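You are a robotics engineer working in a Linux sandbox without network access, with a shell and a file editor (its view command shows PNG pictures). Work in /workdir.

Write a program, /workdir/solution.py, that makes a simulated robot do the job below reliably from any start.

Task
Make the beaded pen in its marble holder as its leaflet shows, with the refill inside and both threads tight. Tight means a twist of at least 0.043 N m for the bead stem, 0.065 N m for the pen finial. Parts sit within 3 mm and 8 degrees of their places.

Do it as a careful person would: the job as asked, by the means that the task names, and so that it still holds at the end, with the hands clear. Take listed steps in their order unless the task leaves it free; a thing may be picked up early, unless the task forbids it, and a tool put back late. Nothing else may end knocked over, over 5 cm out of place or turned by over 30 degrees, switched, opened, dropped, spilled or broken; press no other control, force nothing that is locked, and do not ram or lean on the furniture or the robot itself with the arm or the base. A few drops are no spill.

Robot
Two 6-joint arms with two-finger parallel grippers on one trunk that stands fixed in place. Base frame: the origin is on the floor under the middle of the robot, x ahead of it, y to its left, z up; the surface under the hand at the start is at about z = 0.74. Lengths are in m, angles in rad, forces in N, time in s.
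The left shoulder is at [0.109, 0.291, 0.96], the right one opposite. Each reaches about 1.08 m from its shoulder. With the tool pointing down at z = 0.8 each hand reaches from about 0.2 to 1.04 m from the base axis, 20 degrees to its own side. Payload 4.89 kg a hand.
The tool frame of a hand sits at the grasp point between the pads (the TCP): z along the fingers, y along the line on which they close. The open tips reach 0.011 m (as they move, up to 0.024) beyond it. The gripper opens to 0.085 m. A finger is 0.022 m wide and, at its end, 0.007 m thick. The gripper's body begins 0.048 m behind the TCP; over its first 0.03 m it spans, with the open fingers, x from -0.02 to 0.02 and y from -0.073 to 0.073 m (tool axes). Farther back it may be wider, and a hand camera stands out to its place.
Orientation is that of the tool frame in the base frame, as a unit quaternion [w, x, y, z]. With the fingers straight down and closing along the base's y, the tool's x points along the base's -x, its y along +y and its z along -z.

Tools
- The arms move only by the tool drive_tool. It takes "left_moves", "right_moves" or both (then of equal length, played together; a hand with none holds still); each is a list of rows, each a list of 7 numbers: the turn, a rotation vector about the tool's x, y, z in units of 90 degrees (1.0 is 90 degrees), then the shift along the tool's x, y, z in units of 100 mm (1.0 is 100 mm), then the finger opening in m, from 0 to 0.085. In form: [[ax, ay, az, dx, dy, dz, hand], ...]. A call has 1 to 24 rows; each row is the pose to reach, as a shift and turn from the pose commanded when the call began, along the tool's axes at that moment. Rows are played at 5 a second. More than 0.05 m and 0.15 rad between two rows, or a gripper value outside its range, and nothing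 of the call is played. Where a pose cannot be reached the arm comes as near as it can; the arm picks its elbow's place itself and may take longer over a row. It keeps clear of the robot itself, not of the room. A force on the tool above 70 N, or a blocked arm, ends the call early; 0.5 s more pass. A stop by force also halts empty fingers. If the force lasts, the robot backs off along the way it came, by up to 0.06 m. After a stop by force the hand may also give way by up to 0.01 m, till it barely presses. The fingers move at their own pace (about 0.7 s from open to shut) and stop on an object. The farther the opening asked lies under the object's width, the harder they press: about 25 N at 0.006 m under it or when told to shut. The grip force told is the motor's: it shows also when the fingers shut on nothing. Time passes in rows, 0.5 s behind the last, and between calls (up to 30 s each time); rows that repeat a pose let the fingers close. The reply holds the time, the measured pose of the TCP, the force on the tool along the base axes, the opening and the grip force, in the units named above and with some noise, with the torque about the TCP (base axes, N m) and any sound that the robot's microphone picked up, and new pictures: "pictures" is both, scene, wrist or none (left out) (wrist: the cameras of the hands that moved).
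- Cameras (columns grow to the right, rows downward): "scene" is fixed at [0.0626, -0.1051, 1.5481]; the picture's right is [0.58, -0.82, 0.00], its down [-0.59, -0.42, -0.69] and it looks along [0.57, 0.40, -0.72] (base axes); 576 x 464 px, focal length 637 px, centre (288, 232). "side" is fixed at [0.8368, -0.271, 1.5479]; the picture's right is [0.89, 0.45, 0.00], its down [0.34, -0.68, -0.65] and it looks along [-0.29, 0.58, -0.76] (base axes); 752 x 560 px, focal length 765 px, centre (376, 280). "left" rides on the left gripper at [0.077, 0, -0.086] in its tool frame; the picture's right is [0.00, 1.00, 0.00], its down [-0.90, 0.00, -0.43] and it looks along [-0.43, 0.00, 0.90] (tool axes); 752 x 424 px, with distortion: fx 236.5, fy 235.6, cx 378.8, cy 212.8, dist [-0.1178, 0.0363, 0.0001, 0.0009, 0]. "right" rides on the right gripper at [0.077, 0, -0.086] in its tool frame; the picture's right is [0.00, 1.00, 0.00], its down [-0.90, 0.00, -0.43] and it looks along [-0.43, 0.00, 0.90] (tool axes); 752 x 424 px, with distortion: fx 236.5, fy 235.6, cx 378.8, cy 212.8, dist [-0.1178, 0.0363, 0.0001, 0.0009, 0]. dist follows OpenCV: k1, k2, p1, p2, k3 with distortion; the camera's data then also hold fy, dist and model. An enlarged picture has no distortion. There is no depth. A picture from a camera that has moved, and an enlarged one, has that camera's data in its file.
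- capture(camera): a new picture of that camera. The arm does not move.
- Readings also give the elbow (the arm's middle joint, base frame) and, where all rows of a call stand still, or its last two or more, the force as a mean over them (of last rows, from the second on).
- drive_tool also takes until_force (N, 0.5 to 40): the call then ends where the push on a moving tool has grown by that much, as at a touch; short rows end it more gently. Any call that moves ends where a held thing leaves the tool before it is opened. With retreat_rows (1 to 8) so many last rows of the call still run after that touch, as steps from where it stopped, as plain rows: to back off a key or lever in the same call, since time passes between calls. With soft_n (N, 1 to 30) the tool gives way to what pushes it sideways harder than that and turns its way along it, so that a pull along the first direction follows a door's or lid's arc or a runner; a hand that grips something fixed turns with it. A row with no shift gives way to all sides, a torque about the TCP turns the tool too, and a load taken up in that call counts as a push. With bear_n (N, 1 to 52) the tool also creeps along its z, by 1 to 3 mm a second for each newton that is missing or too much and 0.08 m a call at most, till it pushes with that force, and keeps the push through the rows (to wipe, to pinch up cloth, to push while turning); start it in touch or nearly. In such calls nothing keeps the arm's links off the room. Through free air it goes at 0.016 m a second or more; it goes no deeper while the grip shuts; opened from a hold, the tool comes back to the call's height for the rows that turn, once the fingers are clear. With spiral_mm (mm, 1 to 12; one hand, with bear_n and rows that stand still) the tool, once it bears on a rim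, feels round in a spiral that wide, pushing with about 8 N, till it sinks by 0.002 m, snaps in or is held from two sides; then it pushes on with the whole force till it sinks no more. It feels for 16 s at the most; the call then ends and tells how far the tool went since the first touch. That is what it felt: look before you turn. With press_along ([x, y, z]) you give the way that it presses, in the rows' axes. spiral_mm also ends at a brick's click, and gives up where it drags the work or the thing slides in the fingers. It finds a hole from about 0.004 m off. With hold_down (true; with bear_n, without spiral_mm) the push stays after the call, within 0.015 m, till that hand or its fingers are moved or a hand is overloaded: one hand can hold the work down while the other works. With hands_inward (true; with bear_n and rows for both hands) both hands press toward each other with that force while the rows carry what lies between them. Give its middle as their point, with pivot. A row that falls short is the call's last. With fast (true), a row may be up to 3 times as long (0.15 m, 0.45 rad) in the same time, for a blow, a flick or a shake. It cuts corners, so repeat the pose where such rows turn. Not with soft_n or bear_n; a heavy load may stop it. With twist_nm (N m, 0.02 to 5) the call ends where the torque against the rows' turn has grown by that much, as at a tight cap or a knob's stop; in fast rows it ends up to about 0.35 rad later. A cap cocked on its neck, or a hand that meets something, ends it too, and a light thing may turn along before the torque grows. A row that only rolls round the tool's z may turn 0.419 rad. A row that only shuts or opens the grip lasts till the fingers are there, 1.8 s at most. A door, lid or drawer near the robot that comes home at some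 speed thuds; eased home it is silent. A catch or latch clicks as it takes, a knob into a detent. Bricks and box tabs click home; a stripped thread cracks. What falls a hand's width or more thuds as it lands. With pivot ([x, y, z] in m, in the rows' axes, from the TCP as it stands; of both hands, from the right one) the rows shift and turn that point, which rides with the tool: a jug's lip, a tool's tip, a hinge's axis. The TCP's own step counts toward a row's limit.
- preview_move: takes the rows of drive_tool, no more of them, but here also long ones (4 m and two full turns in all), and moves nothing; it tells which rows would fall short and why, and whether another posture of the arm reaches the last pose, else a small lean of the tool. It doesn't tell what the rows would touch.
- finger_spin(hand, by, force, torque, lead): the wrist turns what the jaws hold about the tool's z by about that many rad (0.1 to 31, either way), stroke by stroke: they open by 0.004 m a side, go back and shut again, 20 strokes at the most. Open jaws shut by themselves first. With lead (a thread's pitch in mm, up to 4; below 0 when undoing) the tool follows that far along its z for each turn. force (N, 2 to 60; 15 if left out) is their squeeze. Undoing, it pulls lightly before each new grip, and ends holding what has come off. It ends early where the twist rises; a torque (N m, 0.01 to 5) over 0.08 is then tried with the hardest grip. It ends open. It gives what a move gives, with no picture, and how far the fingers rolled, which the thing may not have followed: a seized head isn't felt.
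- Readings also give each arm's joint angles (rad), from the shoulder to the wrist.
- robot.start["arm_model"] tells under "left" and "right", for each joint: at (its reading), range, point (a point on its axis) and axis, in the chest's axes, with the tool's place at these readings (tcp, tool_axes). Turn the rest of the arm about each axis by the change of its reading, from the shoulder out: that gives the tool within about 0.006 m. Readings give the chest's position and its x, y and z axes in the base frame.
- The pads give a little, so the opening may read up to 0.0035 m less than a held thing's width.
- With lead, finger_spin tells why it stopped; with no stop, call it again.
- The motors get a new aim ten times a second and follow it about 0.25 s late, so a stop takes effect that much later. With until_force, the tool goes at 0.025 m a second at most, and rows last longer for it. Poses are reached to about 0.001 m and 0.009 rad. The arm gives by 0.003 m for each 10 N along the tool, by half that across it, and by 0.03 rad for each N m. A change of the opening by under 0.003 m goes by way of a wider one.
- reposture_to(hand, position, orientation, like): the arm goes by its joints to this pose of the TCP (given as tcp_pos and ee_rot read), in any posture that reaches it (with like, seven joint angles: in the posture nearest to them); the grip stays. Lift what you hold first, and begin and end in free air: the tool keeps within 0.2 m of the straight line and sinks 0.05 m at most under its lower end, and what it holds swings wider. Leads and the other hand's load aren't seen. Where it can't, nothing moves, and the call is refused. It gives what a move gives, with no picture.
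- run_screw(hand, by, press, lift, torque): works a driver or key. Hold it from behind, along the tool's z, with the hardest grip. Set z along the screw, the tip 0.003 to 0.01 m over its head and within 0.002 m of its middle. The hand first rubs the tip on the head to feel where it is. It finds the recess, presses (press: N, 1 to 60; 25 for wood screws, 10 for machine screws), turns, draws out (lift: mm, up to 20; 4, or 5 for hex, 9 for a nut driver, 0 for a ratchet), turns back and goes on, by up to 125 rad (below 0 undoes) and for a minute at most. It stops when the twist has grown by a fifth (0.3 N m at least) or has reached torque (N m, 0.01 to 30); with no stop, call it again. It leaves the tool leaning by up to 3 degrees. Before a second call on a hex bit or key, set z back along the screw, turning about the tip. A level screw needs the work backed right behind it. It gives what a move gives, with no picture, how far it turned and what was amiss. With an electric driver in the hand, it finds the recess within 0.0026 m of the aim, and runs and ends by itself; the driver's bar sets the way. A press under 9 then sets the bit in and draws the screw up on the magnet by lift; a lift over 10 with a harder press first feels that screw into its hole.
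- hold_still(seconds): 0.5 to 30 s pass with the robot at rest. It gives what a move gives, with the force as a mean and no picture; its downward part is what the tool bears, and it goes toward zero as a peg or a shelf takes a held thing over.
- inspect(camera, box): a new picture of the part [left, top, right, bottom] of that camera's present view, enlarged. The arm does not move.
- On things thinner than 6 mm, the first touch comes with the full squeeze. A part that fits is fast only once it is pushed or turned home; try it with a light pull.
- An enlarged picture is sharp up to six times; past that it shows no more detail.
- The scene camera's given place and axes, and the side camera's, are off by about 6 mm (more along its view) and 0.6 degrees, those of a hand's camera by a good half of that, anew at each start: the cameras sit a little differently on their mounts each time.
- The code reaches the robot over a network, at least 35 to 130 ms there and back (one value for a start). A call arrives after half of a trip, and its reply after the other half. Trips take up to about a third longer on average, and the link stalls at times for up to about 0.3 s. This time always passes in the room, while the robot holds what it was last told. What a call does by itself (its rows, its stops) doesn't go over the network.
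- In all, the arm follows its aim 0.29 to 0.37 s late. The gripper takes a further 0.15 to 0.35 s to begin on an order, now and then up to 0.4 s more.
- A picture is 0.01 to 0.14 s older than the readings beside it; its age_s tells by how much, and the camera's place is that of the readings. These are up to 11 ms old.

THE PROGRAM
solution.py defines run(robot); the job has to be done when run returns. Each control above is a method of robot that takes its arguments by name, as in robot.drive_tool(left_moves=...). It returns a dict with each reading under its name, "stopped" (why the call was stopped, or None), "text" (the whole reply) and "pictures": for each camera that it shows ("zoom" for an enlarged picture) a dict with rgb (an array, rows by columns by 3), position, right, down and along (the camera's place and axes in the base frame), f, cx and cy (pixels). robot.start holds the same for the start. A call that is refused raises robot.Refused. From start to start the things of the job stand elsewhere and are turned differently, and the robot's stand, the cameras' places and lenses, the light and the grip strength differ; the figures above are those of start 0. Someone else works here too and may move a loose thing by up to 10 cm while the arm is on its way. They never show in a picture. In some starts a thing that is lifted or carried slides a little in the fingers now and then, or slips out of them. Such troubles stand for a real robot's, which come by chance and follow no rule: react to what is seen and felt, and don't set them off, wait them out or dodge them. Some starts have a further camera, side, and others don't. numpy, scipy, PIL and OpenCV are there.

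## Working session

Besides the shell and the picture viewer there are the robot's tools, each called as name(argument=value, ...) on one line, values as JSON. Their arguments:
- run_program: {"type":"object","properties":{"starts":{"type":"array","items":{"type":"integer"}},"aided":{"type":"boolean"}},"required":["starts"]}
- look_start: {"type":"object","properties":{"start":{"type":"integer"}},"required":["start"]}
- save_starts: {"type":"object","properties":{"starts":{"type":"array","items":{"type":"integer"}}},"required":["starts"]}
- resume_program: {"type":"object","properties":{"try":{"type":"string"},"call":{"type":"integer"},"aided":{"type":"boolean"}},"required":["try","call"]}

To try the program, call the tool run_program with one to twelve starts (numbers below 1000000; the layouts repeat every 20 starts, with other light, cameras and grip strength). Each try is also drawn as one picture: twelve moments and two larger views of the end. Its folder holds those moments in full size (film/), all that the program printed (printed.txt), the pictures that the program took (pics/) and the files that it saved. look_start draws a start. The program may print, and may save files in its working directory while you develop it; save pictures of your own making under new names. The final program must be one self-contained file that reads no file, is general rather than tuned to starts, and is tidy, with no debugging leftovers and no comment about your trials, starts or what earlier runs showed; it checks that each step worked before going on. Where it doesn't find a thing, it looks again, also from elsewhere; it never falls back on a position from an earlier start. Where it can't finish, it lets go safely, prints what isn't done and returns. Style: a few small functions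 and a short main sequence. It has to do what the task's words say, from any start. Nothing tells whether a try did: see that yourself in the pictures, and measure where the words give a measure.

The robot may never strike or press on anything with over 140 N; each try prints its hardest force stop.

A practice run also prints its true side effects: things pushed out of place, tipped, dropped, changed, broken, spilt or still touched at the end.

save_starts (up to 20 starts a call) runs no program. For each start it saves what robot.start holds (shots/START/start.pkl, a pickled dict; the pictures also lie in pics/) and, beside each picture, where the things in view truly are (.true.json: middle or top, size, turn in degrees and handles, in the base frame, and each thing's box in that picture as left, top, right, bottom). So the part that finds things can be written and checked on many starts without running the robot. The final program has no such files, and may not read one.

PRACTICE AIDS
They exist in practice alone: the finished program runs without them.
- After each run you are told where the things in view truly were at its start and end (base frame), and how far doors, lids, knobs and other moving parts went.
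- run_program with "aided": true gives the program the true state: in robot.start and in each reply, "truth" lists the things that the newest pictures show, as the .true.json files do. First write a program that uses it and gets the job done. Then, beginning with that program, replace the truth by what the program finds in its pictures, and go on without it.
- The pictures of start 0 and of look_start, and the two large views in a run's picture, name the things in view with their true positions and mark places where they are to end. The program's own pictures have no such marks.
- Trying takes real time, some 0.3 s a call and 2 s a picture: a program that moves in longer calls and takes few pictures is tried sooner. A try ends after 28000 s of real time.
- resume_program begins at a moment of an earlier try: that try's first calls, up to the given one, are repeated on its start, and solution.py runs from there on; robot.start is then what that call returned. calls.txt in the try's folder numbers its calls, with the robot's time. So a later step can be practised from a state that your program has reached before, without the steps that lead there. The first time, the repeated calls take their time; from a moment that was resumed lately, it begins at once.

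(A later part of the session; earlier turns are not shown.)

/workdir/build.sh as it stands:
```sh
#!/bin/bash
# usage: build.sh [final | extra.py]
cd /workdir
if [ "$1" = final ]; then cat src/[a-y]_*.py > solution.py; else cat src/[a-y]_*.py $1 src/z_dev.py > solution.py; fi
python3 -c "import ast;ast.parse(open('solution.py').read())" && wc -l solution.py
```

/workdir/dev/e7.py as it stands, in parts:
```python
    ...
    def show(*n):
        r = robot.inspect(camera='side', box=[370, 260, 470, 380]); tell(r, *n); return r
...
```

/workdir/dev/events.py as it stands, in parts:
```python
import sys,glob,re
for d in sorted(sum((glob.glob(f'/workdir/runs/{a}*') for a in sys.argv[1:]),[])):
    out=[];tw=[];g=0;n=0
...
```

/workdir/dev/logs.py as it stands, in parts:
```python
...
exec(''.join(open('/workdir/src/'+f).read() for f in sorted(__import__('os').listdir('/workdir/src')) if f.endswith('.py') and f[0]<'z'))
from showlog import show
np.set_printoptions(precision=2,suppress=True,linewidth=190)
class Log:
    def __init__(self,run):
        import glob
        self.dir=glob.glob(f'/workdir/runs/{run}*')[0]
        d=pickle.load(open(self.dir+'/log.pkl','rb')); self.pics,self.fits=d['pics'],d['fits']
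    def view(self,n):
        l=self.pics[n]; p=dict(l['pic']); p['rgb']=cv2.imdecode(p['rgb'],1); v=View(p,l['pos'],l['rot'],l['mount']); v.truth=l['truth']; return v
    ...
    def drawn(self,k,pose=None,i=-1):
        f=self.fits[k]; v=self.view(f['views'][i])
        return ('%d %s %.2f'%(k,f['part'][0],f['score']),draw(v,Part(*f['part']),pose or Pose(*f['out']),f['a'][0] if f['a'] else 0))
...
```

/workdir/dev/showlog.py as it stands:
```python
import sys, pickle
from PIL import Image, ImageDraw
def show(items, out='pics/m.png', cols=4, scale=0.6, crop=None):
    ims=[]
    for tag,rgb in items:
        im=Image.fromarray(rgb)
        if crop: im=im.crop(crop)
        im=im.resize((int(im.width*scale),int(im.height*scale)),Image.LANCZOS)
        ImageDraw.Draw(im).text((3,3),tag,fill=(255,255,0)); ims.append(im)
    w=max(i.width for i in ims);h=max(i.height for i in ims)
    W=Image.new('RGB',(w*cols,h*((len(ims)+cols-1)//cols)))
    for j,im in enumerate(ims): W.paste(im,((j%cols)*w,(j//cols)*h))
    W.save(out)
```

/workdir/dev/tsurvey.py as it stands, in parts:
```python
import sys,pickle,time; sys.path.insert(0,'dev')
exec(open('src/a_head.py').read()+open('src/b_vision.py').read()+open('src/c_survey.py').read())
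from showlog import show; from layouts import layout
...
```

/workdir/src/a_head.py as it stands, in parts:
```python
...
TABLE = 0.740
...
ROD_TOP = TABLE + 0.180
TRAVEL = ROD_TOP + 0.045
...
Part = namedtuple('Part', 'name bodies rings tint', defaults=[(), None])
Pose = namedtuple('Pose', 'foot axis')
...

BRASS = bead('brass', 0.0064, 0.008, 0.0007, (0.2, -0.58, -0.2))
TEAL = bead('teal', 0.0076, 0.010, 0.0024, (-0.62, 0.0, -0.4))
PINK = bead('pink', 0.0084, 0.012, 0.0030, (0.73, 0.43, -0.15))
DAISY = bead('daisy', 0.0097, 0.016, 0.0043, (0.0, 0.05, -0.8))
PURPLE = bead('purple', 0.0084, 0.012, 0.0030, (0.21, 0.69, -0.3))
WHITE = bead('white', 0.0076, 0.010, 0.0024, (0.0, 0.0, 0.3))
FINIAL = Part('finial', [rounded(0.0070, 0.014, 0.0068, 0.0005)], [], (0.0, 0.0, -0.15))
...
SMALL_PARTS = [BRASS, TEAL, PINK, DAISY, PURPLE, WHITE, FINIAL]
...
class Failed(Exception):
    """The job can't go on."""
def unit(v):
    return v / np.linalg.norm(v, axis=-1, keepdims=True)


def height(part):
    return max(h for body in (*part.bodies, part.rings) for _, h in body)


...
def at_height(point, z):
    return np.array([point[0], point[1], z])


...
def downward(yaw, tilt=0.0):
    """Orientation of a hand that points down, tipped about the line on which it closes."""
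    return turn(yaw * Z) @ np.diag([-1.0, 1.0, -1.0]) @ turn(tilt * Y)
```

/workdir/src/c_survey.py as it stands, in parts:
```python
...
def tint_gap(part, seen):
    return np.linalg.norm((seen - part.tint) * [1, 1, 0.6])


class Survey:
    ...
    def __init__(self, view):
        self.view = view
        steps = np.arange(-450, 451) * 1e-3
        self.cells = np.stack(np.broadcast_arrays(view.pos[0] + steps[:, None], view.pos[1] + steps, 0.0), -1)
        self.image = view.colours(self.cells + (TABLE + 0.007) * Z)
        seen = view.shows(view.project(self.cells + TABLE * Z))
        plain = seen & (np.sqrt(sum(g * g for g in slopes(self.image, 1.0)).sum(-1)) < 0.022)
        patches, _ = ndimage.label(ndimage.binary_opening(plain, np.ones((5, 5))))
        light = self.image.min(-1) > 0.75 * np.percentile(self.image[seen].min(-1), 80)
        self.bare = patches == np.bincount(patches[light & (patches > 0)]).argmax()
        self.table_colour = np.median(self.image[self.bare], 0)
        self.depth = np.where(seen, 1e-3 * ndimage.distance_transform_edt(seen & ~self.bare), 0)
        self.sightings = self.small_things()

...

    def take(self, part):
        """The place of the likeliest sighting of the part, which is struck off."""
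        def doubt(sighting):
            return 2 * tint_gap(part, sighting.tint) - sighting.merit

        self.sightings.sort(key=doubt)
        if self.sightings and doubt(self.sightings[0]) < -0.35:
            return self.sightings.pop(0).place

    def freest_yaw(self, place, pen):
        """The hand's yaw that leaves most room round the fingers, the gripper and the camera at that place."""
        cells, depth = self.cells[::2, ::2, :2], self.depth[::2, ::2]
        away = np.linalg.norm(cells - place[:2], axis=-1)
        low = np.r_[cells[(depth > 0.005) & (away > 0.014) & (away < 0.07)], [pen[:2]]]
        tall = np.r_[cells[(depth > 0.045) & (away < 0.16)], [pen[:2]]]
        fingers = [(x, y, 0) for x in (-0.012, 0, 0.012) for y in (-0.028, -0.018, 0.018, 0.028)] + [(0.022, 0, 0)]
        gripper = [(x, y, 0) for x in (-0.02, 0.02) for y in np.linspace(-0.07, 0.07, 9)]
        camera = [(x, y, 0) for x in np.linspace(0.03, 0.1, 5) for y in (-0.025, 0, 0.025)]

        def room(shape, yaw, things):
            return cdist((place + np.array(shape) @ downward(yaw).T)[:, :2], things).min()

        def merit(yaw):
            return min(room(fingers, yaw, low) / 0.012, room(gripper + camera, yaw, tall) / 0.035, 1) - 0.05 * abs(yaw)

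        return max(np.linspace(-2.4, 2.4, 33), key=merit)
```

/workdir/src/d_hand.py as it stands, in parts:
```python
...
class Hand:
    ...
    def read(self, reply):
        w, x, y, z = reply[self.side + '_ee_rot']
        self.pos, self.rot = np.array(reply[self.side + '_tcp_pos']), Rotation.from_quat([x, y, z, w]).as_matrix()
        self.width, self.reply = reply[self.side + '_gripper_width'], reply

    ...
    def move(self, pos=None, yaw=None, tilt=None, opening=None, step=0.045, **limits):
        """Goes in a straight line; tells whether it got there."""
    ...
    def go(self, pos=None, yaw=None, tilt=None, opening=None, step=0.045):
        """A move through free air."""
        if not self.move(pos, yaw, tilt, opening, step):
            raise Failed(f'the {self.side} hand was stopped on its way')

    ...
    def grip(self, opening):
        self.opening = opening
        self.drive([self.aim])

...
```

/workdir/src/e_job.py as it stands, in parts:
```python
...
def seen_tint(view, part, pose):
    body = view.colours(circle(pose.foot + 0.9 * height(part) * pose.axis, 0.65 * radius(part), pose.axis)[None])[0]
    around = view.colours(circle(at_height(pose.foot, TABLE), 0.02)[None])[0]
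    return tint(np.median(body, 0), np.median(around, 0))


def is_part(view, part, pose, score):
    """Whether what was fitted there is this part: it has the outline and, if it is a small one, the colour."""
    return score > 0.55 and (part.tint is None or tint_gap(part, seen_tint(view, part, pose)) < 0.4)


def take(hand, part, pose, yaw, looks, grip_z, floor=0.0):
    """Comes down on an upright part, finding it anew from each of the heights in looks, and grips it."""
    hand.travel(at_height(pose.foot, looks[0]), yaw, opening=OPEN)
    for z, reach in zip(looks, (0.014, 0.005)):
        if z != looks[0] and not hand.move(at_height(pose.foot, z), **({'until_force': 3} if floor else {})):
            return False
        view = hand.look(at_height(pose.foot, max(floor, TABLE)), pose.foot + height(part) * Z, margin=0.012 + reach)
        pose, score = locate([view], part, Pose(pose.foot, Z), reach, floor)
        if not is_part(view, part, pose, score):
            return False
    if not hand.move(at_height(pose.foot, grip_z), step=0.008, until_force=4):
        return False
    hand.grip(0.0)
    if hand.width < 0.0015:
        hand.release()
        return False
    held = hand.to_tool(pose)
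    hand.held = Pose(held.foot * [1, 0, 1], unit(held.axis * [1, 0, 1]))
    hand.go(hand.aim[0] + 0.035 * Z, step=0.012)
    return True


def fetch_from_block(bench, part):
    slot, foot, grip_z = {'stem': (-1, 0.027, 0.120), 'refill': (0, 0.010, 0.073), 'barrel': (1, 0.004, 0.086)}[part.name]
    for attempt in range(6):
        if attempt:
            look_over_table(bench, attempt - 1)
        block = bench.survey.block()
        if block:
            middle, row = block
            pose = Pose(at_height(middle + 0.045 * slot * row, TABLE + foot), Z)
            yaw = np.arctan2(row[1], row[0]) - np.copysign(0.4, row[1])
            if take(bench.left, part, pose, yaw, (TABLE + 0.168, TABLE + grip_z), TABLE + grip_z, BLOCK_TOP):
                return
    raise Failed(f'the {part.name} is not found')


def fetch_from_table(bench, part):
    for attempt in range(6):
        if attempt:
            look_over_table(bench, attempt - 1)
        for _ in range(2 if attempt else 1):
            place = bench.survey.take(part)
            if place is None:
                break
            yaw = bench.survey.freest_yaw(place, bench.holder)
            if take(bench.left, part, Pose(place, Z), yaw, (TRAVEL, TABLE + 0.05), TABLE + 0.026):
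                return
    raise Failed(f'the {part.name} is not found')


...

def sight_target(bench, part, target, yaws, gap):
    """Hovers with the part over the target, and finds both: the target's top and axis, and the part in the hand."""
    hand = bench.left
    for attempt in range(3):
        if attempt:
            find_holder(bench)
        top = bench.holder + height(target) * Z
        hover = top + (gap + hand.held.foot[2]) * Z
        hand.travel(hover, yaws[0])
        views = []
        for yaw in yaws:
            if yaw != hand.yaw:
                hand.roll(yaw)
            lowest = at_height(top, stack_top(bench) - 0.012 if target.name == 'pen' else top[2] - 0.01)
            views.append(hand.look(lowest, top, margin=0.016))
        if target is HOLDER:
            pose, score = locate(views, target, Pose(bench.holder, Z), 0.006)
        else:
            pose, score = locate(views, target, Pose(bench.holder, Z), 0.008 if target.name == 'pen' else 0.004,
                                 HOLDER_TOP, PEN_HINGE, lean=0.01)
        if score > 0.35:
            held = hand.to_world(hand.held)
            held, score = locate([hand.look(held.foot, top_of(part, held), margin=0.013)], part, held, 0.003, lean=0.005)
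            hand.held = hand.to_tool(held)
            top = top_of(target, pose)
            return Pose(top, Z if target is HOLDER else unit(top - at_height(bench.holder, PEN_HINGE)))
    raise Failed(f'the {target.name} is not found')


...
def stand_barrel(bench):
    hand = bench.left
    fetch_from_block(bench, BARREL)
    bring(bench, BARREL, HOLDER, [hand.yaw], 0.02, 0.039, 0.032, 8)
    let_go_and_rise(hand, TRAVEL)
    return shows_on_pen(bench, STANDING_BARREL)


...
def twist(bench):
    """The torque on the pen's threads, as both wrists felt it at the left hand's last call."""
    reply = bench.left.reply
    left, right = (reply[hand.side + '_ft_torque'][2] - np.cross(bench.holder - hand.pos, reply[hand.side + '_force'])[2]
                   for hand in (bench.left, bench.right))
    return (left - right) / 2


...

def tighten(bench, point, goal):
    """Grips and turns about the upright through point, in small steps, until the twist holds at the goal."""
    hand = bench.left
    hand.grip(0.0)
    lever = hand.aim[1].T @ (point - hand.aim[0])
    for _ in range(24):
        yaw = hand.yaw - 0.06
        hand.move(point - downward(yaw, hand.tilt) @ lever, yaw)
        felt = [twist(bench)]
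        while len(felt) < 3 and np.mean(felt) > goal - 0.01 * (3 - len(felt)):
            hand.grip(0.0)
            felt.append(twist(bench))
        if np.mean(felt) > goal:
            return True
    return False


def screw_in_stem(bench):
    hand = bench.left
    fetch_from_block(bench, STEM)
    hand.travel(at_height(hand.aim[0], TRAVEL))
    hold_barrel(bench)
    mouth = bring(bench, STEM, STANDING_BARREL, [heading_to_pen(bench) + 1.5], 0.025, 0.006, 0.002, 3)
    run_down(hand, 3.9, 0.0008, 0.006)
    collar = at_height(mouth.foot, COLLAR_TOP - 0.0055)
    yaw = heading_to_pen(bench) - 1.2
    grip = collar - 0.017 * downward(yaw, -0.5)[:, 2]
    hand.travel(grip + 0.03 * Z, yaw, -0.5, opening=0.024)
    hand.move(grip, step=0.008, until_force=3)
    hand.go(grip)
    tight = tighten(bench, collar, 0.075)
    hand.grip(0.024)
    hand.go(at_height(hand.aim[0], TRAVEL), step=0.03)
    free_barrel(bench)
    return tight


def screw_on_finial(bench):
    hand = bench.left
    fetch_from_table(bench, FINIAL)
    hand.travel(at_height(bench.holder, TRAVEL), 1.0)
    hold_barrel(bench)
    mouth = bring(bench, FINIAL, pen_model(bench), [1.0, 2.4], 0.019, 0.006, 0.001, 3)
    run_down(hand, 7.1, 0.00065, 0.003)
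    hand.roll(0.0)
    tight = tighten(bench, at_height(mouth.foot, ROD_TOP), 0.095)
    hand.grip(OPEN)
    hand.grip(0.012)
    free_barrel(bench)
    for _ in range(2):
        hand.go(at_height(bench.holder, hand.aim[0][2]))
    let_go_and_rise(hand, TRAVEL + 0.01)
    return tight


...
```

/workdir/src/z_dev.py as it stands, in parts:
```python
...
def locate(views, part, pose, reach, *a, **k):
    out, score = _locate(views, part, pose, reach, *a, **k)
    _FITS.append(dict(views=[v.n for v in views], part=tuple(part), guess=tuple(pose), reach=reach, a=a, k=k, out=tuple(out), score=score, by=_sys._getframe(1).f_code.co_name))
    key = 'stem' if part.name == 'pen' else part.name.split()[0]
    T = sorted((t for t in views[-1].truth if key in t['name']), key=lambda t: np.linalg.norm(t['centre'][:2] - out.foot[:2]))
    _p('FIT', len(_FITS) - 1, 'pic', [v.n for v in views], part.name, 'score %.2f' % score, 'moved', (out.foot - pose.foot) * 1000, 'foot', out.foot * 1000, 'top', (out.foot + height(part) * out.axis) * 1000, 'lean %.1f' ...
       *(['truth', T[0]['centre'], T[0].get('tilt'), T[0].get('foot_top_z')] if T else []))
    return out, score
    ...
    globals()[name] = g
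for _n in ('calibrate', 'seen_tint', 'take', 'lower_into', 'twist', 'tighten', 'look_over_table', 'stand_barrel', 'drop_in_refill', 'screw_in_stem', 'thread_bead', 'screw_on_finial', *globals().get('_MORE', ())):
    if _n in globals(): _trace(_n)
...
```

```bash
cd /workdir && for s in 2 6 10; do echo == $s; grep -B4 -A0 '<take.*False' runs/016_start$s/trace.txt | cut -c1-200; done; echo; grep -B3 -A3 -m3 '<lower_into' runs/016_start11/trace.txt | cut -c1-180; grep 'FIT.*\(holder\|barrel\)' runs/016_start11/trace.txt | sed -n 7,16p | cut -c1-200
```

```text
== 2
 319.4 FIT 43 pic [51] purple bead score 0.83 moved [-1.2  1.2  0. ] foot [833.7 231.3 740. ] top [835.7 229.9 894. ] lean 0.9 truth [0.836, 0.23, 0.888] 0 [0.882, 0.894]
 319.4 <thread_bead purple bead -> True
 321.2    #218 drive l 3 [766.8 254.6 965.6] F [0.1, -0.3, 0.3] Tz 0.02 0.01 w 0.03 g 0.2 
 321.2 FIT 44 pic [52] white bead score 0.50 moved [-2.6 -1.7  0. ] foot [764.7 252.  740. ] top [764.7 252.  750. ] lean 0.0 truth [0.917, 0.186, 0.745] 0 [0.74, 0.75]
 321.2 <take white bead -> False
 323.4    #220 drive l 4 [ 791.5  266.8 1111.6] F [0.0, -0.1, -0.7] Tz 0.0 -0.01 w 0.03 g 0.1 
 323.4 <look_over_table -> 
 328.4    #222 drive l 4 [770.  255.  965.1] F [0.2, 0.4, 0.4] Tz -0.03 -0.01 w 0.03 g 0.1 
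 328.4 FIT 45 pic [54] white bead score 0.54 moved [0.1 1.2 0. ] foot [768.  256.6 740. ] top [768.  256.6 750. ] lean 0.0 truth [0.917, 0.186, 0.745] 0 [0.74, 0.75]
 328.4 <take white bead -> False
--
 376.0 FIT 55 pic [66] brass bead score 0.86 moved [ 1.8 11.3  0.2] foot [836.8 241.3 740.2] top [838.7 227.3 911.7] lean 4.7 truth [0.836, 0.229, 0.84] 2 [0.836, 0.844]
 376.0 <thread_bead brass bead -> True
 379.5    #263 drive l 11 [707.4 -74.9 965.4] F [-1.2, 0.2, 0.3] Tz -0.02 0.01 w 0.0303 g 0.2 
 379.5 FIT 56 pic [67] finial score 0.40 moved [-1.  -2.4  0. ] foot [708.9 -77.9 740. ] top [708.9 -77.9 754. ] lean 0.0 truth [0.767, 0.253, 0.747] 0 [0.74, 0.754]
 379.5 <take finial -> False
== 6
 308.2    #225 drive l 4 [691.   -5.1 789.2] F [0.8, -0.3, 0.3] Tz -0.01 -0.02 w 0.0304 g 0.1 
 308.2 FIT 45 pic [53] white bead score 0.76 moved [0.3 0.2 0. ] foot [692.6  -6.9 740. ] top [692.6  -6.9 750. ] lean 0.0 truth [0.692, -0.007, 0.745] 0 [0.74, 0.75]
 308.2 <seen_tint white bead -> [-0.0027, -0.0527, 0.1981]
 310.1    #227 drive l 3 [691.5  -6.9 775. ] F [-0.5, 0.5, -0.2] Tz -0.02 0.02 w 0.0304 g 0.0 stopped in row 3 (left hand): the force on the tool changed 
 310.1 <take white bead -> False
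== 10
 348.0 FIT 54 pic [64] finial score 0.79 moved [-2.6 -1.9  0. ] foot [517.7 158.  740. ] top [517.7 158.  754. ] lean 0.0 truth [0.517, 0.157, 0.747] 0 [0.74, 0.754]
 348.0 <seen_tint finial -> [0.0201, -0.0272, -0.1197]
 349.8    #253 drive l 4 [516.5 157.8 789. ] F [-0.1, 0.0, 0.2] Tz 0.01 -0.02 w 0.0301 g 0.0 
 349.8 FIT 55 pic [65] finial score 0.10 moved [ 3.6 -4.9  0. ] foot [521.3 153.1 740. ] top [521.3 153.1 754. ] lean 0.0 truth [0.463, 0.188, 0.747] 0 [0.74, 0.754]
 349.8 <take finial -> False

  49.9    #32 drive l 1 [588.3 227.6 868.1] F [-0.3, 0.7, -0.6] Tz -0.03 0.01 w 0.0119 g 40.4 
  50.9    #33 drive l 1 [588.5 229.1 868.8] F [0.1, 0.1, -0.2] Tz 0.03 -0.02 w 0.0119 g 41.4 
  53.9    #34 drive l 11 [588.8 228.8 834.6] F [-0.4, -0.2, -1.6] Tz -0.01 0.02 w 0.0119 g 41.0 stopped in row 11 (left hand): the force on the tool changed
  53.9 <lower_into -> 0.0304
  55.9    #35 drive l 6 [588.8 228.3 885.5] F [0.4, 0.3, -0.9] Tz 0.01 -0.01 w 0.0119 g 40.4 
  57.0    #36 drive l 2 [588.3 228.6 965.5] F [-0.7, 0.2, -0.3] Tz 0.02 -0.02 w 0.0119 g 40.9 
  58.0    #37 drive l 1 [585.6 230.3 965.3] F [0.1, 0.2, 0.5] Tz 0.01 -0.01 w 0.0119 g 41.2 
--
  59.2 FIT 11 pic [13] barrel score 0.81 moved [-0.5 -0.1  0. ] foot [582.  231.  803.3] top [584.2 229.7 881.3] lean 1.8 truth [0.582, 0.231, 0.842] 4 [0.803, 0.881]
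  60.9    #41 drive l 2 [588.  228.4 868.5] F [0.5, -0.2, -0.1] Tz -0.02 0.01 w 0.0119 g 40.6 
  63.8    #42 drive l 11 [589.  229.2 834.4] F [0.5, 0.7, -2.4] Tz 0.0 0.01 w 0.0111 g 40.5 stopped in row 11 (left hand): the force on the tool changed
  63.8 <lower_into -> 0.0306
  65.8    #43 drive l 6 [588.  228.4 885.4] F [0.3, -0.4, -0.6] Tz 0.0 0.01 w 0.0111 g 40.9 
  67.0    #44 drive l 2 [587.6 229.6 965.4] F [0.1, 0.6, -0.9] Tz 0.0 0.01 w 0.0111 g 41.6 
  68.0    #45 drive l 1 [585.5 230.5 965.4] F [-0.1, -0.3, -0.2] Tz 0.0 -0.01 w 0.0111 g 41.5 
--
  69.1 FIT 13 pic [15] barrel score 0.80 moved [-0.5  0.   0. ] foot [580.6 231.3 802.7] top [583.  230.2 880.7] lean 2.0 truth [0.581, 0.231, 0.842] 3 [0.803, 0.881]
  70.9    #49 drive l 2 [589.7 229.3 868.5] F [0.4, 0.4, 0.8] Tz 0.03 0.0 w 0.0111 g 40.9 
  73.9    #50 drive l 11 [588.9 229.4 832. ] F [-0.3, 0.4, -1.5] Tz 0.01 0.03 w 0.0111 g 40.1 stopped in row 11 (left hand): the force on the tool changed
  73.9 <lower_into -> 0.033
  75.2    #51 drive l 1 [589.1 229.4 833.4] F [-0.7, -0.2, -1.2] Tz -0.01 -0.03 w 0.0308 g 0.0 
  77.0    #52 drive l 5 [589.  227.9 965.5] F [0.0, 0.2, 0.1] Tz 0.0 0.0 w 0.0308 g 0.1 
  77.0 FIT 14 pic [16] barrel score 0.94 moved [ 0.2  0.7 -0. ] foot [585.3 230.9 740. ] top [585.2 230.5 824. ] lean 0.2 truth [0.585, 0.23, 0.785] 0 [0.746, 0.824]
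  33.8 FIT 6 pic [8] barrel score 0.91 moved [0.1 1.7 0. ] foot [651.9 387.6 744. ] top [651.9 387.6 822. ] lean 0.0 truth [0.652, 0.388, 0.783] 0 [0.744, 0.822]
  38.7 FIT 7 pic [9] barrel score 0.86 moved [-0.5  0.1  0. ] foot [651.4 387.7 744. ] top [651.4 387.7 822. ] lean 0.0 truth [0.652, 0.388, 0.783] 0 [0.744, 0.822]
  47.2 FIT 8 pic [10] holder score 0.69 moved [ 0.2 -0.2  0. ] foot [585.3 229.9 740. ] top [585.3 229.9 782. ] lean 0.0 truth [0.585, 0.23, 0.761] 0 [0.74, 0.782]
  47.2 FIT 9 pic [11] barrel score 0.82 moved [-0.1  0.5  0. ] foot [581.6 231.6 800.4] top [582.8 230.9 878.4] lean 1.0 truth [0.583, 0.231, 0.84] 0 [0.801, 0.879]
  59.2 FIT 10 pic [12] holder score 0.65 moved [-0.1 -0.4  0. ] foot [585.1 229.8 740. ] top [585.1 229.8 782. ] lean 0.0 truth [0.585, 0.23, 0.761] 0 [0.74, 0.782]
  59.2 FIT 11 pic [13] barrel score 0.81 moved [-0.5 -0.1  0. ] foot [582.  231.  803.3] top [584.2 229.7 881.3] lean 1.8 truth [0.582, 0.231, 0.842] 4 [0.803, 0.881]
  69.1 FIT 12 pic [14] holder score 0.64 moved [0.4 0.3 0. ] foot [585.5 230.4 740. ] top [585.5 230.4 782. ] lean 0.0 truth [0.585, 0.23, 0.761] 0 [0.74, 0.782]
  69.1 FIT 13 pic [15] barrel score 0.80 moved [-0.5  0.   0. ] foot [580.6 231.3 802.7] top [583.  230.2 880.7] lean 2.0 truth [0.581, 0.231, 0.842] 3 [0.803, 0.881]
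  77.0 FIT 14 pic [16] barrel score 0.94 moved [ 0.2  0.7 -0. ] foot [585.3 230.9 740. ] top [585.2 230.5 824. ] lean 0.2 truth [0.585, 0.23, 0.785] 0 [0.746, 0.824]
  94.4 FIT 17 pic [19] barrel score 0.93 moved [ 0.5  0.7 -0. ] foot [585.7 230.8 740. ] top [585.5 230.6 824. ] lean 0.2 truth [0.585, 0.23, 0.785] 0 [0.746, 0.824]
```

```bash
cd /workdir && sed -n 19,42p runs/016_start11/trace.txt | cut -c1-190; cat > /tmp/a.py <<'E'
import sys; sys.path.insert(0,'/workdir/dev')
from logs import *
ims=[]
L=Log('016_start11')
for k in (7,9,11,13): ims.append(L.drawn(k))
for t in L.pics[11]['truth'],L.pics[13]['truth']: print([x for x in t if 'barrel' in x['name']])
L=Log('016_start2')
for k in (44,55,56): ims.append(L.drawn(k))
L=Log('016_start6')
ims.append(L.drawn(45))
L=Log('016_start10')
ims.append(L.drawn(55))
show(ims,'/workdir/pics/m.png',cols=3)
E
python3 /tmp/a.py
```

```text
  32.7    #18 drive l 5 [649.9 385.8 966.3] F [-0.4, -0.1, 0.5] Tz 0.02 0.0 w 0.0306 g 0.1 
  33.8    #19 drive l 2 [651.1 383.9 906.6] F [-1.1, -0.5, 0.1] Tz 0.02 0.01 w 0.0306 g 0.0 
  33.8 FIT 6 pic [8] barrel score 0.91 moved [0.1 1.7 0. ] foot [651.9 387.6 744. ] top [651.9 387.6 822. ] lean 0.0 truth [0.652, 0.388, 0.783] 0 [0.744, 0.822]
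  38.7    #21 drive l 2 [653.9 386.2 827.8] F [-0.3, 1.2, -0.1] Tz -0.01 0.0 w 0.0306 g 0.1 
  38.7 FIT 7 pic [9] barrel score 0.86 moved [-0.5  0.1  0. ] foot [651.4 387.7 744. ] top [651.4 387.7 822. ] lean 0.0 truth [0.652, 0.388, 0.783] 0 [0.744, 0.822]
  40.0    #23 drive l 1 [653.3 386.7 826.9] F [0.2, 0.4, -0.1] Tz -0.02 0.01 w 0.0306 g 0.1 
  41.7    #24 drive l 1 [653.3 386.6 827. ] F [0.2, 0.4, 0.8] Tz -0.05 -0.03 w 0.0119 g 40.6 
  43.1    #25 drive l 3 [651.3 387.9 861.4] F [0.4, 0.1, 1.3] Tz 0.0 0.0 w 0.0119 g 40.6 
  43.1 <take barrel -> True
  44.5    #26 drive l 3 [652.1 388.7 964.7] F [-0.8, 0.5, -0.4] Tz 0.01 -0.02 w 0.0119 g 40.3 
  46.1    #27 drive l 4 [583.  231.2 962.9] F [-0.3, -0.4, -0.1] Tz 0.02 0.04 w 0.0119 g 40.6 
  47.2    #28 drive l 2 [584.5 230.5 883.4] F [-0.4, -0.7, -0.2] Tz 0.03 0.02 w 0.0119 g 40.9 
  47.2 FIT 8 pic [10] holder score 0.69 moved [ 0.2 -0.2  0. ] foot [585.3 229.9 740. ] top [585.3 229.9 782. ] lean 0.0 truth [0.585, 0.23, 0.761] 0 [0.74, 0.782]
  47.2 FIT 9 pic [11] barrel score 0.82 moved [-0.1  0.5  0. ] foot [581.6 231.6 800.4] top [582.8 230.9 878.4] lean 1.0 truth [0.583, 0.231, 0.84] 0 [0.801, 0.879]
  49.0    #31 drive l 2 [588.3 227.6 868. ] F [0.8, 0.1, -1.1] Tz -0.01 -0.01 w 0.0119 g 40.9 
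  49.9    #32 drive l 1 [588.3 227.6 868.1] F [-0.3, 0.7, -0.6] Tz -0.03 0.01 w 0.0119 g 40.4 
  50.9    #33 drive l 1 [588.5 229.1 868.8] F [0.1, 0.1, -0.2] Tz 0.03 -0.02 w 0.0119 g 41.4 
  53.9    #34 drive l 11 [588.8 228.8 834.6] F [-0.4, -0.2, -1.6] Tz -0.01 0.02 w 0.0119 g 41.0 stopped in row 11 (left hand): the force on the tool changed
  53.9 <lower_into -> 0.0304
  55.9    #35 drive l 6 [588.8 228.3 885.5] F [0.4, 0.3, -0.9] Tz 0.01 -0.01 w 0.0119 g 40.4 
  57.0    #36 drive l 2 [588.3 228.6 965.5] F [-0.7, 0.2, -0.3] Tz 0.02 -0.02 w 0.0119 g 40.9 
  58.0    #37 drive l 1 [585.6 230.3 965.3] F [0.1, 0.2, 0.5] Tz 0.01 -0.01 w 0.0119 g 41.2 
  59.2    #38 drive l 2 [585.2 229.5 886.3] F [0.3, -0.1, -0.2] Tz -0.01 -0.03 w 0.0119 g 40.7 
  59.2 FIT 10 pic [12] holder score 0.65 moved [-0.1 -0.4  0. ] foot [585.1 229.8 740. ] top [585.1 229.8 782. ] lean 0.0 truth [0.585, 0.23, 0.761] 0 [0.74, 0.782]
[{'name': 'pen barrel', 'centre': [0.583, 0.231, 0.84], 'size': [0.012, 0.012, 0.078], 'yaw': -82.0, 'tilt': 0, 'foot_top_z': [0.801, 0.879]}]
[{'name': 'pen barrel', 'centre': [0.582, 0.231, 0.842], 'size': [0.012, 0.012, 0.078], 'yaw': -79.0, 'tilt': 4, 'foot_top_z': [0.803, 0.881]}]
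```

View /workdir/pics/m.png

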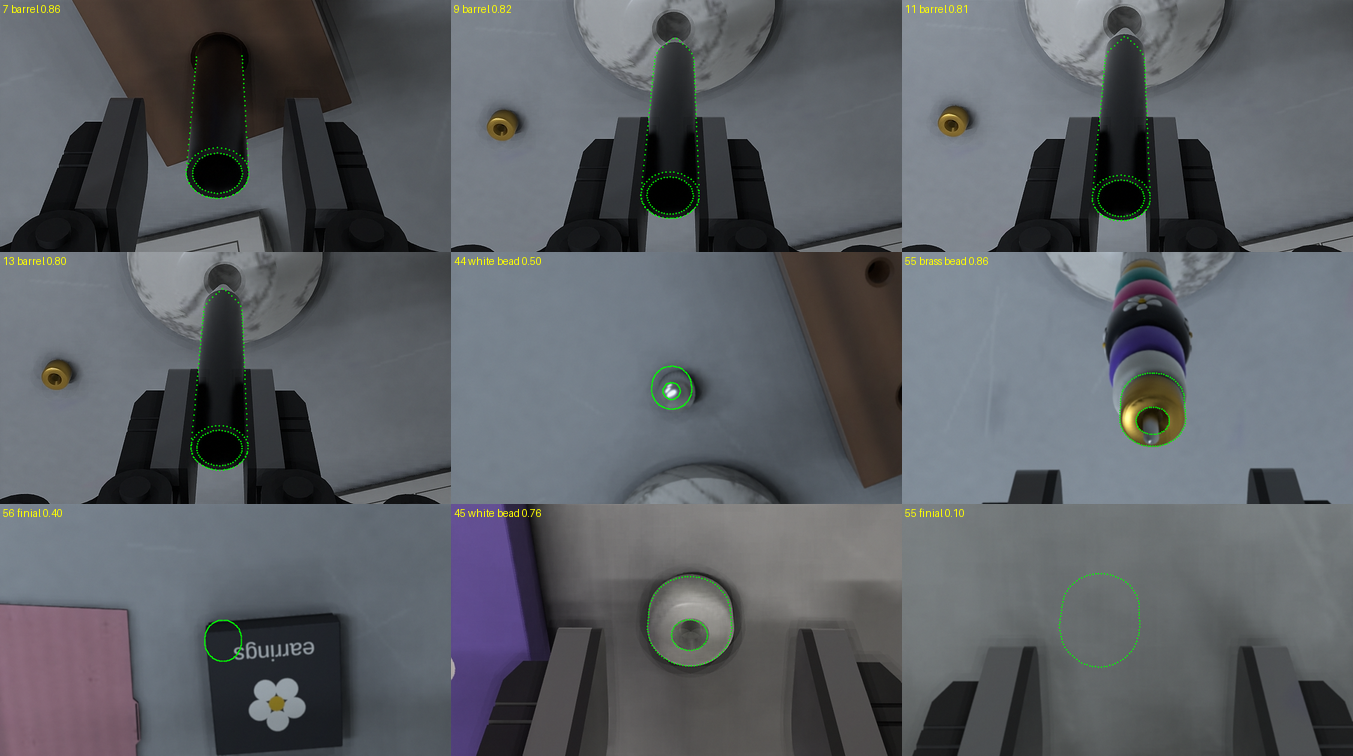

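```bash
cd /workdir && cat > dev/slides.py <<'E'
import sys; sys.path.insert(0,'/workdir/dev')
from logs import *
import glob,os
for d in sorted(sum((glob.glob(f'/workdir/runs/{a}*') for a in sys.argv[1:]),[])):
    L=Log.__new__(Log); x=pickle.load(open(d+'/log.pkl','rb')); L.pics,L.fits=x['pics'],x['fits']
    out=[]
    for f in L.fits:
        name=f['part'][0]
        if f['by'] in('sight_target','sight_held') and name not in('pen','holder') and f['guess'][0][2]>0.76:
            T=sorted((t for t in L.pics[f['views'][-1]]['truth'] if name.split()[0] in t['name']),key=lambda t:abs(t['centre'][2]-f['out'][0][2]))
            if T:
                h=height(Part(*f['part'])); c=f['out'][0]+h/2*f['out'][1]
                e=(np.array(T[0]['centre'])-c)*1000
                out.append('%s %.0f,%.0f,%.0f/%s'%(name[:3],*e,T[0]['tilt']))
    print(os.path.basename(d),' '.join(out).replace('-0','0'))
E
python3 dev/slides.py 015 016
```

```text
015_start1 bar 0,0,0/0 bar 0,0,0/0 ref 0,1,0/0 ste 0,1,0/0 bra 0,0,0/0 tea 0,0,0/0 pin 0,-1,0/0 dai 0,0,0/0 pur 0,0,0/0 whi 0,0,-1/1 bra 0,0,0/0 fin 1,-1,0/0
015_start2 
015_start3 bar -1,-1,0/0 ref -1,-1,0/1 ste 0,0,0/0 bra 0,1,0/1 tea -1,1,0/0 pin -1,0,0/0 dai -1,1,0/1 pur -1,0,-1/0 whi -1,0,0/0 bra 0,1,0/1 fin 1,-1,0/0
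015_start4 bar 0,0,0/0 ref -1,0,1/0 ste -1,0,0/0 bra 0,0,-1/0 tea 0,0,1/4 pin 0,0,0/0 dai 0,0,0/1 pur 1,-1,0/0 whi 0,0,0/0 bra 0,0,1/1 fin 0,-1,0/1
016_start10 bar -1,0,0/0 ref 0,0,1/0 ste -1,0,0/0 bra 0,0,0/0 tea 0,1,-1/0 pin 0,0,0/0 dai 0,0,0/1 pur 0,0,0/1 whi 0,0,0/0 bra 0,0,-1/0 fin 1,-1,0/0
016_start11 bar 1,0,1/0 bar -1,1,0/4 bar -1,0,0/3 ref 0,1,0/1 ste 0,0,0/0 bra 0,0,0/0 tea 0,0,1/0 pin 0,0,0/0 dai 0,0,0/1 pur 0,0,0/0 whi -1,0,0/0 bra -1,0,0/1 fin 1,0,0/0
016_start2 bar 1,0,0/0 ref 0,0,0/0 ste 0,0,0/0 bra 0,-1,0/1 tea 0,0,0/0 pin 0,-1,0/0 dai 1,0,0/1 pur 1,-1,0/0 whi 0,0,0/1 bra 0,-1,0/0 fin 1,0,0/0
016_start5 bar 0,0,0/0 ref 0,0,0/0 ste 0,1,0/0 bra 0,0,-1/0 tea 0,0,-1/0 pin 0,0,0/0 dai 0,0,0/0 pur -1,-1,0/0 whi 0,0,-1/0 bra 0,0,0/0 fin 0,-1,0/0
016_start6 bar 0,0,0/0 ref 0,0,0/0 ste 0,0,0/0 bra 0,0,0/0 tea 0,0,1/0 pin 0,0,1/0 dai -1,0,0/0 pur 0,0,0/1 whi 0,-1,0/0 bra 0,0,0/1 fin 1,-1,0/0
016_start7 bar 1,0,-1/0 ref 0,0,0/0 ste 0,0,-1/0 bra 0,-1,0/0 tea 1,0,0/0 pin 1,0,0/1 dai 1,0,0/0 pur 0,0,1/0 whi 0,0,0/0 bra 0,0,0/0 fin 0,-1,0/1
016_start8 bar 1,0,0/0 ref 0,0,1/0 ste 0,0,0/0 bra 0,0,0/1 tea 0,0,0/0 pin 0,0,0/0 dai 1,0,0/1 pur 1,0,0/0 whi 0,-1,0/0 bra 0,0,0/1 fin 1,0,0/1
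016_start9 bar 0,0,0/0 bar 1,1,0/0 ref 0,0,0/0 ste 0,1,0/0 bra 0,0,0/0 tea 1,0,0/0 pin 0,0,1/0 dai 1,0,0/0 pur -1,1,1/1 whi 0,0,0/0 bra 0,0,-1/0 fin 0,0,0/0
```

```bash
cd /workdir && cat >> dev/logs.py <<'E'
def logs(*names):
    import glob,os
    for d in sorted(sum((glob.glob(f'/workdir/runs/{a}*') for a in names),[])):
        L=Log.__new__(Log); x=pickle.load(open(d+'/log.pkl','rb')); L.pics,L.fits,L.dir,L.name=x['pics'],x['fits'],d,os.path.basename(d)
        yield L
E
cat > /tmp/a.py <<'E'
import sys; sys.path.insert(0,'/workdir/dev')
from logs import *
import collections
T=collections.defaultdict(list)
for L in logs('015','016'):
    row=[]
    for k,f in enumerate(L.fits):
        if f['by']=='take' and f['part'][3] is not None:
            v=L.view(f['views'][0]); part=Part(*f['part']); pose=Pose(*f['out'])
            tr=min(v.truth,key=lambda t:np.linalg.norm(np.array(t['centre'])-pose.foot))
            if np.linalg.norm(np.array(tr['centre'][:2])-pose.foot[:2])>0.01: continue
            t=seen_tint(v,part,pose)
            T[tr['name'][:6],f['reach']].append(np.r_[t,f['score']])
            if part.name in('white bead','finial'):
                a=locate([v],WHITE,pose,0.003); b=locate([v],FINIAL,pose,0.003)
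                row.append('%s%s W%.2f F%.2f'%(tr['name'][0],'h' if f['reach']>0.01 else 'c',a[1],b[1]))
    print(L.name,' | '.join(row))
for k in sorted(T): a=np.array(T[k]); print(k,len(a),'min',a.min(0),'med',np.median(a,0),'max',a.max(0))
E
python3 /tmp/a.py
```

```text
015_start1 wh W0.90 F0.87 | wc W0.86 F0.75 | ph W0.59 F0.66 | pc W0.52 F0.60
015_start2 
015_start3 wh W0.90 F0.86 | wc W0.70 F0.66 | ph W0.59 F0.82 | pc W0.60 F0.67
015_start4 wh W0.88 F0.86 | wc W0.78 F0.60 | ph W0.52 F0.62 | pc W0.63 F0.85
016_start10 wh W0.89 F0.85 | wc W0.73 F0.68 | ph W0.56 F0.79 | ph W0.51 F0.69 | pc W0.59 F0.77
016_start11 wh W0.90 F0.88 | wc W0.91 F0.69 | ph W0.53 F0.65 | pc W0.53 F0.78
016_start2 ph W0.49 F0.63 | ph W0.54 F0.64 | wh W0.89 F0.87 | wc W0.86 F0.74 | ph W0.54 F0.62 | pc W0.62 F0.87
016_start5 wh W0.90 F0.87 | wc W0.82 F0.64 | ph W0.52 F0.71 | pc W0.65 F0.76
016_start6 wh W0.90 F0.87 | wc W0.78 F0.69 | wh W0.90 F0.87 | wc W0.80 F0.70 | ph W0.55 F0.77 | pc W0.65 F0.66
016_start7 wh W0.89 F0.88 | wc W0.86 F0.67 | ph W0.61 F0.67 | pc W0.50 F0.68
016_start8 wh W0.90 F0.87 | wc W0.90 F0.75 | ph W0.55 F0.76 | pc W0.63 F0.88
016_start9 wh W0.89 F0.87 | wc W0.79 F0.64 | ph W0.54 F0.72 | pc W0.64 F0.84
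('brass ', 0.005) 22 min [ 0.15 -0.75 -0.67  0.79] med [ 0.23 -0.72 -0.37  0.88] max [ 0.24 -0.64  0.32  0.92]
('brass ', 0.014) 22 min [ 0.12 -0.76 -0.54  0.91] med [ 0.23 -0.72 -0.37  0.92] max [ 0.24 -0.58  0.17  0.93]
('daisy ', 0.005) 11 min [-0.02  0.04 -1.15  0.74] med [ 0.01  0.06 -1.03  0.8 ] max [ 0.04  0.09 -0.87  0.82]
('daisy ', 0.014) 11 min [-0.04  0.05 -1.06  0.83] med [-0.01  0.06 -1.    0.87] max [ 0.02  0.07 -0.94  0.89]
('pen fi', 0.005) 11 min [-0.   -0.02 -0.18  0.61] med [ 0.01 -0.01  0.05  0.77] max [0.03 0.01 0.14 0.88]
('pen fi', 0.014) 14 min [-0.01 -0.03 -0.26  0.5 ] med [ 0.01 -0.02 -0.14  0.67] max [ 0.02 -0.01 -0.08  0.82]
('pink c', 0.005) 11 min [ 0.7   0.4  -0.44  0.76] med [ 0.81  0.49 -0.18  0.87] max [ 0.85  0.51 -0.05  0.89]
('pink c', 0.014) 11 min [ 0.82  0.49 -0.19  0.87] med [ 0.84  0.52 -0.17  0.89] max [ 0.86  0.53 -0.1   0.92]
('purple', 0.005) 11 min [ 0.21  0.65 -0.58  0.75] med [ 0.24  0.75 -0.28  0.83] max [ 0.26  0.76 -0.23  0.86]
('purple', 0.014) 11 min [ 0.23  0.74 -0.29  0.86] med [ 0.24  0.76 -0.27  0.87] max [ 0.25  0.77 -0.22  0.89]
('teal c', 0.005) 11 min [-0.81 -0.03 -0.55  0.75] med [-0.73 -0.02 -0.37  0.85] max [-0.62 -0.   -0.22  0.89]
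('teal c', 0.014) 11 min [-0.82 -0.02 -0.33  0.88] med [-0.8  -0.01 -0.3   0.9 ] max [-0.74 -0.01 -0.29  0.9 ]
('white ', 0.005) 12 min [-0.02 -0.05 -0.05  0.69] med [-0.   -0.02  0.22  0.81] max [ 0.01 -0.01  0.29  0.91]
('white ', 0.014) 12 min [-0.01 -0.02  0.22  0.88] med [-0.   -0.02  0.28  0.9 ] max [ 0.01 -0.01  0.3   0.9 ]
```

```bash
cd /workdir && python3 - <<'E'
p='src/c_survey.py'; s=open(p).read()
s=s.replace('''        self.depth = np.where(seen, 1e-3 * ndimage.distance_transform_edt(seen & ~self.bare), 0)
''','''        self.depth = np.where(seen, 1e-3 * ndimage.distance_transform_edt(seen & ~self.bare), 0.01)
''')
a=s.index('    def take(self, part):'); b=s.index('    def freest_yaw')
s=s[:a]+'''    def likely(self, part):
        """The sightings that may be this part, the likeliest first."""
        def doubt(sighting):
            return 2 * tint_gap(part, sighting.tint) - sighting.merit

        return [sighting for sighting in sorted(self.sightings, key=doubt)[:3] if doubt(sighting) < -0.35]

    def strike_off(self, sighting):
        self.sightings = [other for other in self.sightings if other is not sighting]

'''+s[b:]
open(p,'w').write(s)

p='src/a_head.py'; s=open(p).read()
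s=s.replace("(0.2, -0.58, -0.2)","(0.2, -0.62, -0.25)").replace("(-0.62, 0.0, -0.4)","(-0.68, 0.0, -0.35)").replace("(0.73, 0.43, -0.15)","(0.77, 0.46, -0.15)").replace("(0.0, 0.05, -0.8)","(0.0, 0.05, -0.85)").replace("(0.0, 0.0, 0.3))","(0.0, 0.0, 0.28))")
open(p,'w').write(s)

p='src/e_job.py'; s=open(p).read()
a=s.index('def is_part('); b=s.index('def take(')
s=s[:a]+'''def has_colour(view, part, pose):
    seen = seen_tint(view, part, pose)
    return tint_gap(part, seen) < 0.45 and min(SMALL_PARTS, key=lambda other: tint_gap(other, seen)) is part


'''+s[b:]
s=s.replace('''        if not is_part(view, part, pose, score):
            return False
''','''        if score < 0.5 or part.tint and z == looks[0] and not has_colour(view, part, pose):
            return False
''')
a=s.index('        for _ in range(2 if attempt else 1):'); b=s.index("    raise Failed(f'the {part.name} is not found')\n\n\n# ----")
s=s[:a]+'''        for sighting in bench.survey.likely(part)[:3 if attempt else 1]:
            yaw = bench.survey.freest_yaw(sighting.place, bench.holder)
            if take(bench.left, part, Pose(sighting.place, Z), yaw, (TRAVEL, TABLE + 0.05), TABLE + 0.026):
                return bench.survey.strike_off(sighting)
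'''+s[b:]
s=s.replace("0.02, 0.039, 0.032, 8)","0.02, 0.039, 0.022, 8)")
a=s.index('def tighten('); b=s.index('def screw_in_stem')
s=s[:a]+'''def tighten(bench, point, step, needed):
    """Grips and turns about the upright through point, step by step, till the twist is surely over the needed one."""
    hand, felt = bench.left, [0.0] * 12
    hand.grip(0.0)
    lever = hand.aim[1].T @ (point - hand.aim[0])
    for _ in range(36):
        rising = felt[-1] < needed + 0.04
        yaw = hand.yaw - step * rising
        hand.move(point - downward(yaw, hand.tilt) @ lever, yaw)
        felt.append(twist(bench))
        if len(felt) > 14 and any(np.mean(felt[-n:]) > needed + 0.052 / np.sqrt(n) for n in (3, 6, 12)):
            return True
    return False


'''+s[b:]
s=s.replace("tighten(bench, collar, 0.075)","tighten(bench, collar, 0.05, 0.043)").replace("at_height(mouth.foot, ROD_TOP), 0.095)","at_height(mouth.foot, ROD_TOP), 0.035, 0.065)")
s=s.replace('''    for _ in range(2):
        hand.go(at_height(bench.holder, hand.aim[0][2]))
''','''    upright = at_height(bench.holder, hand.aim[0][2])
    upright = upright + 0.0015 * unit(upright - hand.pos)
    for _ in range(2):
        hand.go(upright)
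''')
open(p,'w').write(s)
E
sed -i "s/'seen_tint', //" src/z_dev.py; ./build.sh; sed -i "s/from showlog import show/from showlog import show/" dev/logs.py; cat dev/tsurvey.py | head -40
```

```text
928 solution.py
import sys,pickle,time; sys.path.insert(0,'dev')
exec(open('src/a_head.py').read()+open('src/b_vision.py').read()+open('src/c_survey.py').read())
from showlog import show; from layouts import layout
np.set_printoptions(precision=2,suppress=True,linewidth=170)
def mk(l):
    p=l['pic']; G=Rotation.from_matrix([p['right'],p['down'],p['along']]).as_matrix()
    return View(p,l['pos'],l['rot'],np.r_[G@(p['position']-l['pos']),0,0,0])
if __name__=='__main__':
  out=[]; tints={}
  for s in (101,102,103,107,110,114,116,119):
    L=pickle.load(open(f'runs/010_start{s}/log.pkl','rb'))
    t0=time.time(); S=Survey(mk(L[1])); h=S.holder(); b=S.block(); th=S.small_things(); T=layout(s)
    print(s,'%.1fs'%(time.time()-t0),'holder',None if h is None else h*1000,'block',b and (b[0]*1000,b[1]),[t['centre'] for t in T if 'refill' in t['name']])
    small=[t for t in T if ('bead' in t['name'] and 'stem' not in t['name']) or 'finial' in t['name']]
    hit=set()
    for f in th:
        d=[np.linalg.norm(f.place[:2]-t['centre'][:2]) for t in small]; k=np.argmin(d)
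        if d[k]<.008: hit.add(k); tints.setdefault(small[k]['name'],[]).append(np.r_[f.tint,d[k]*1000])
        else: print('   false',f.place*1000,f.tint)
    print('   missed',[(t['name'],t['centre']) for k,t in enumerate(small) if k not in hit])
    vis=S.image.copy(); vis[S.bare]=vis[S.bare]*[.6,1,.6]; out.append((str(s),vis[130:720,80:820]))
  for n,a in tints.items(): a=np.array(a); print(n,len(a),a.mean(0),a.min(0),a.max(0))
  show(out,cols=4,scale=0.5)
```

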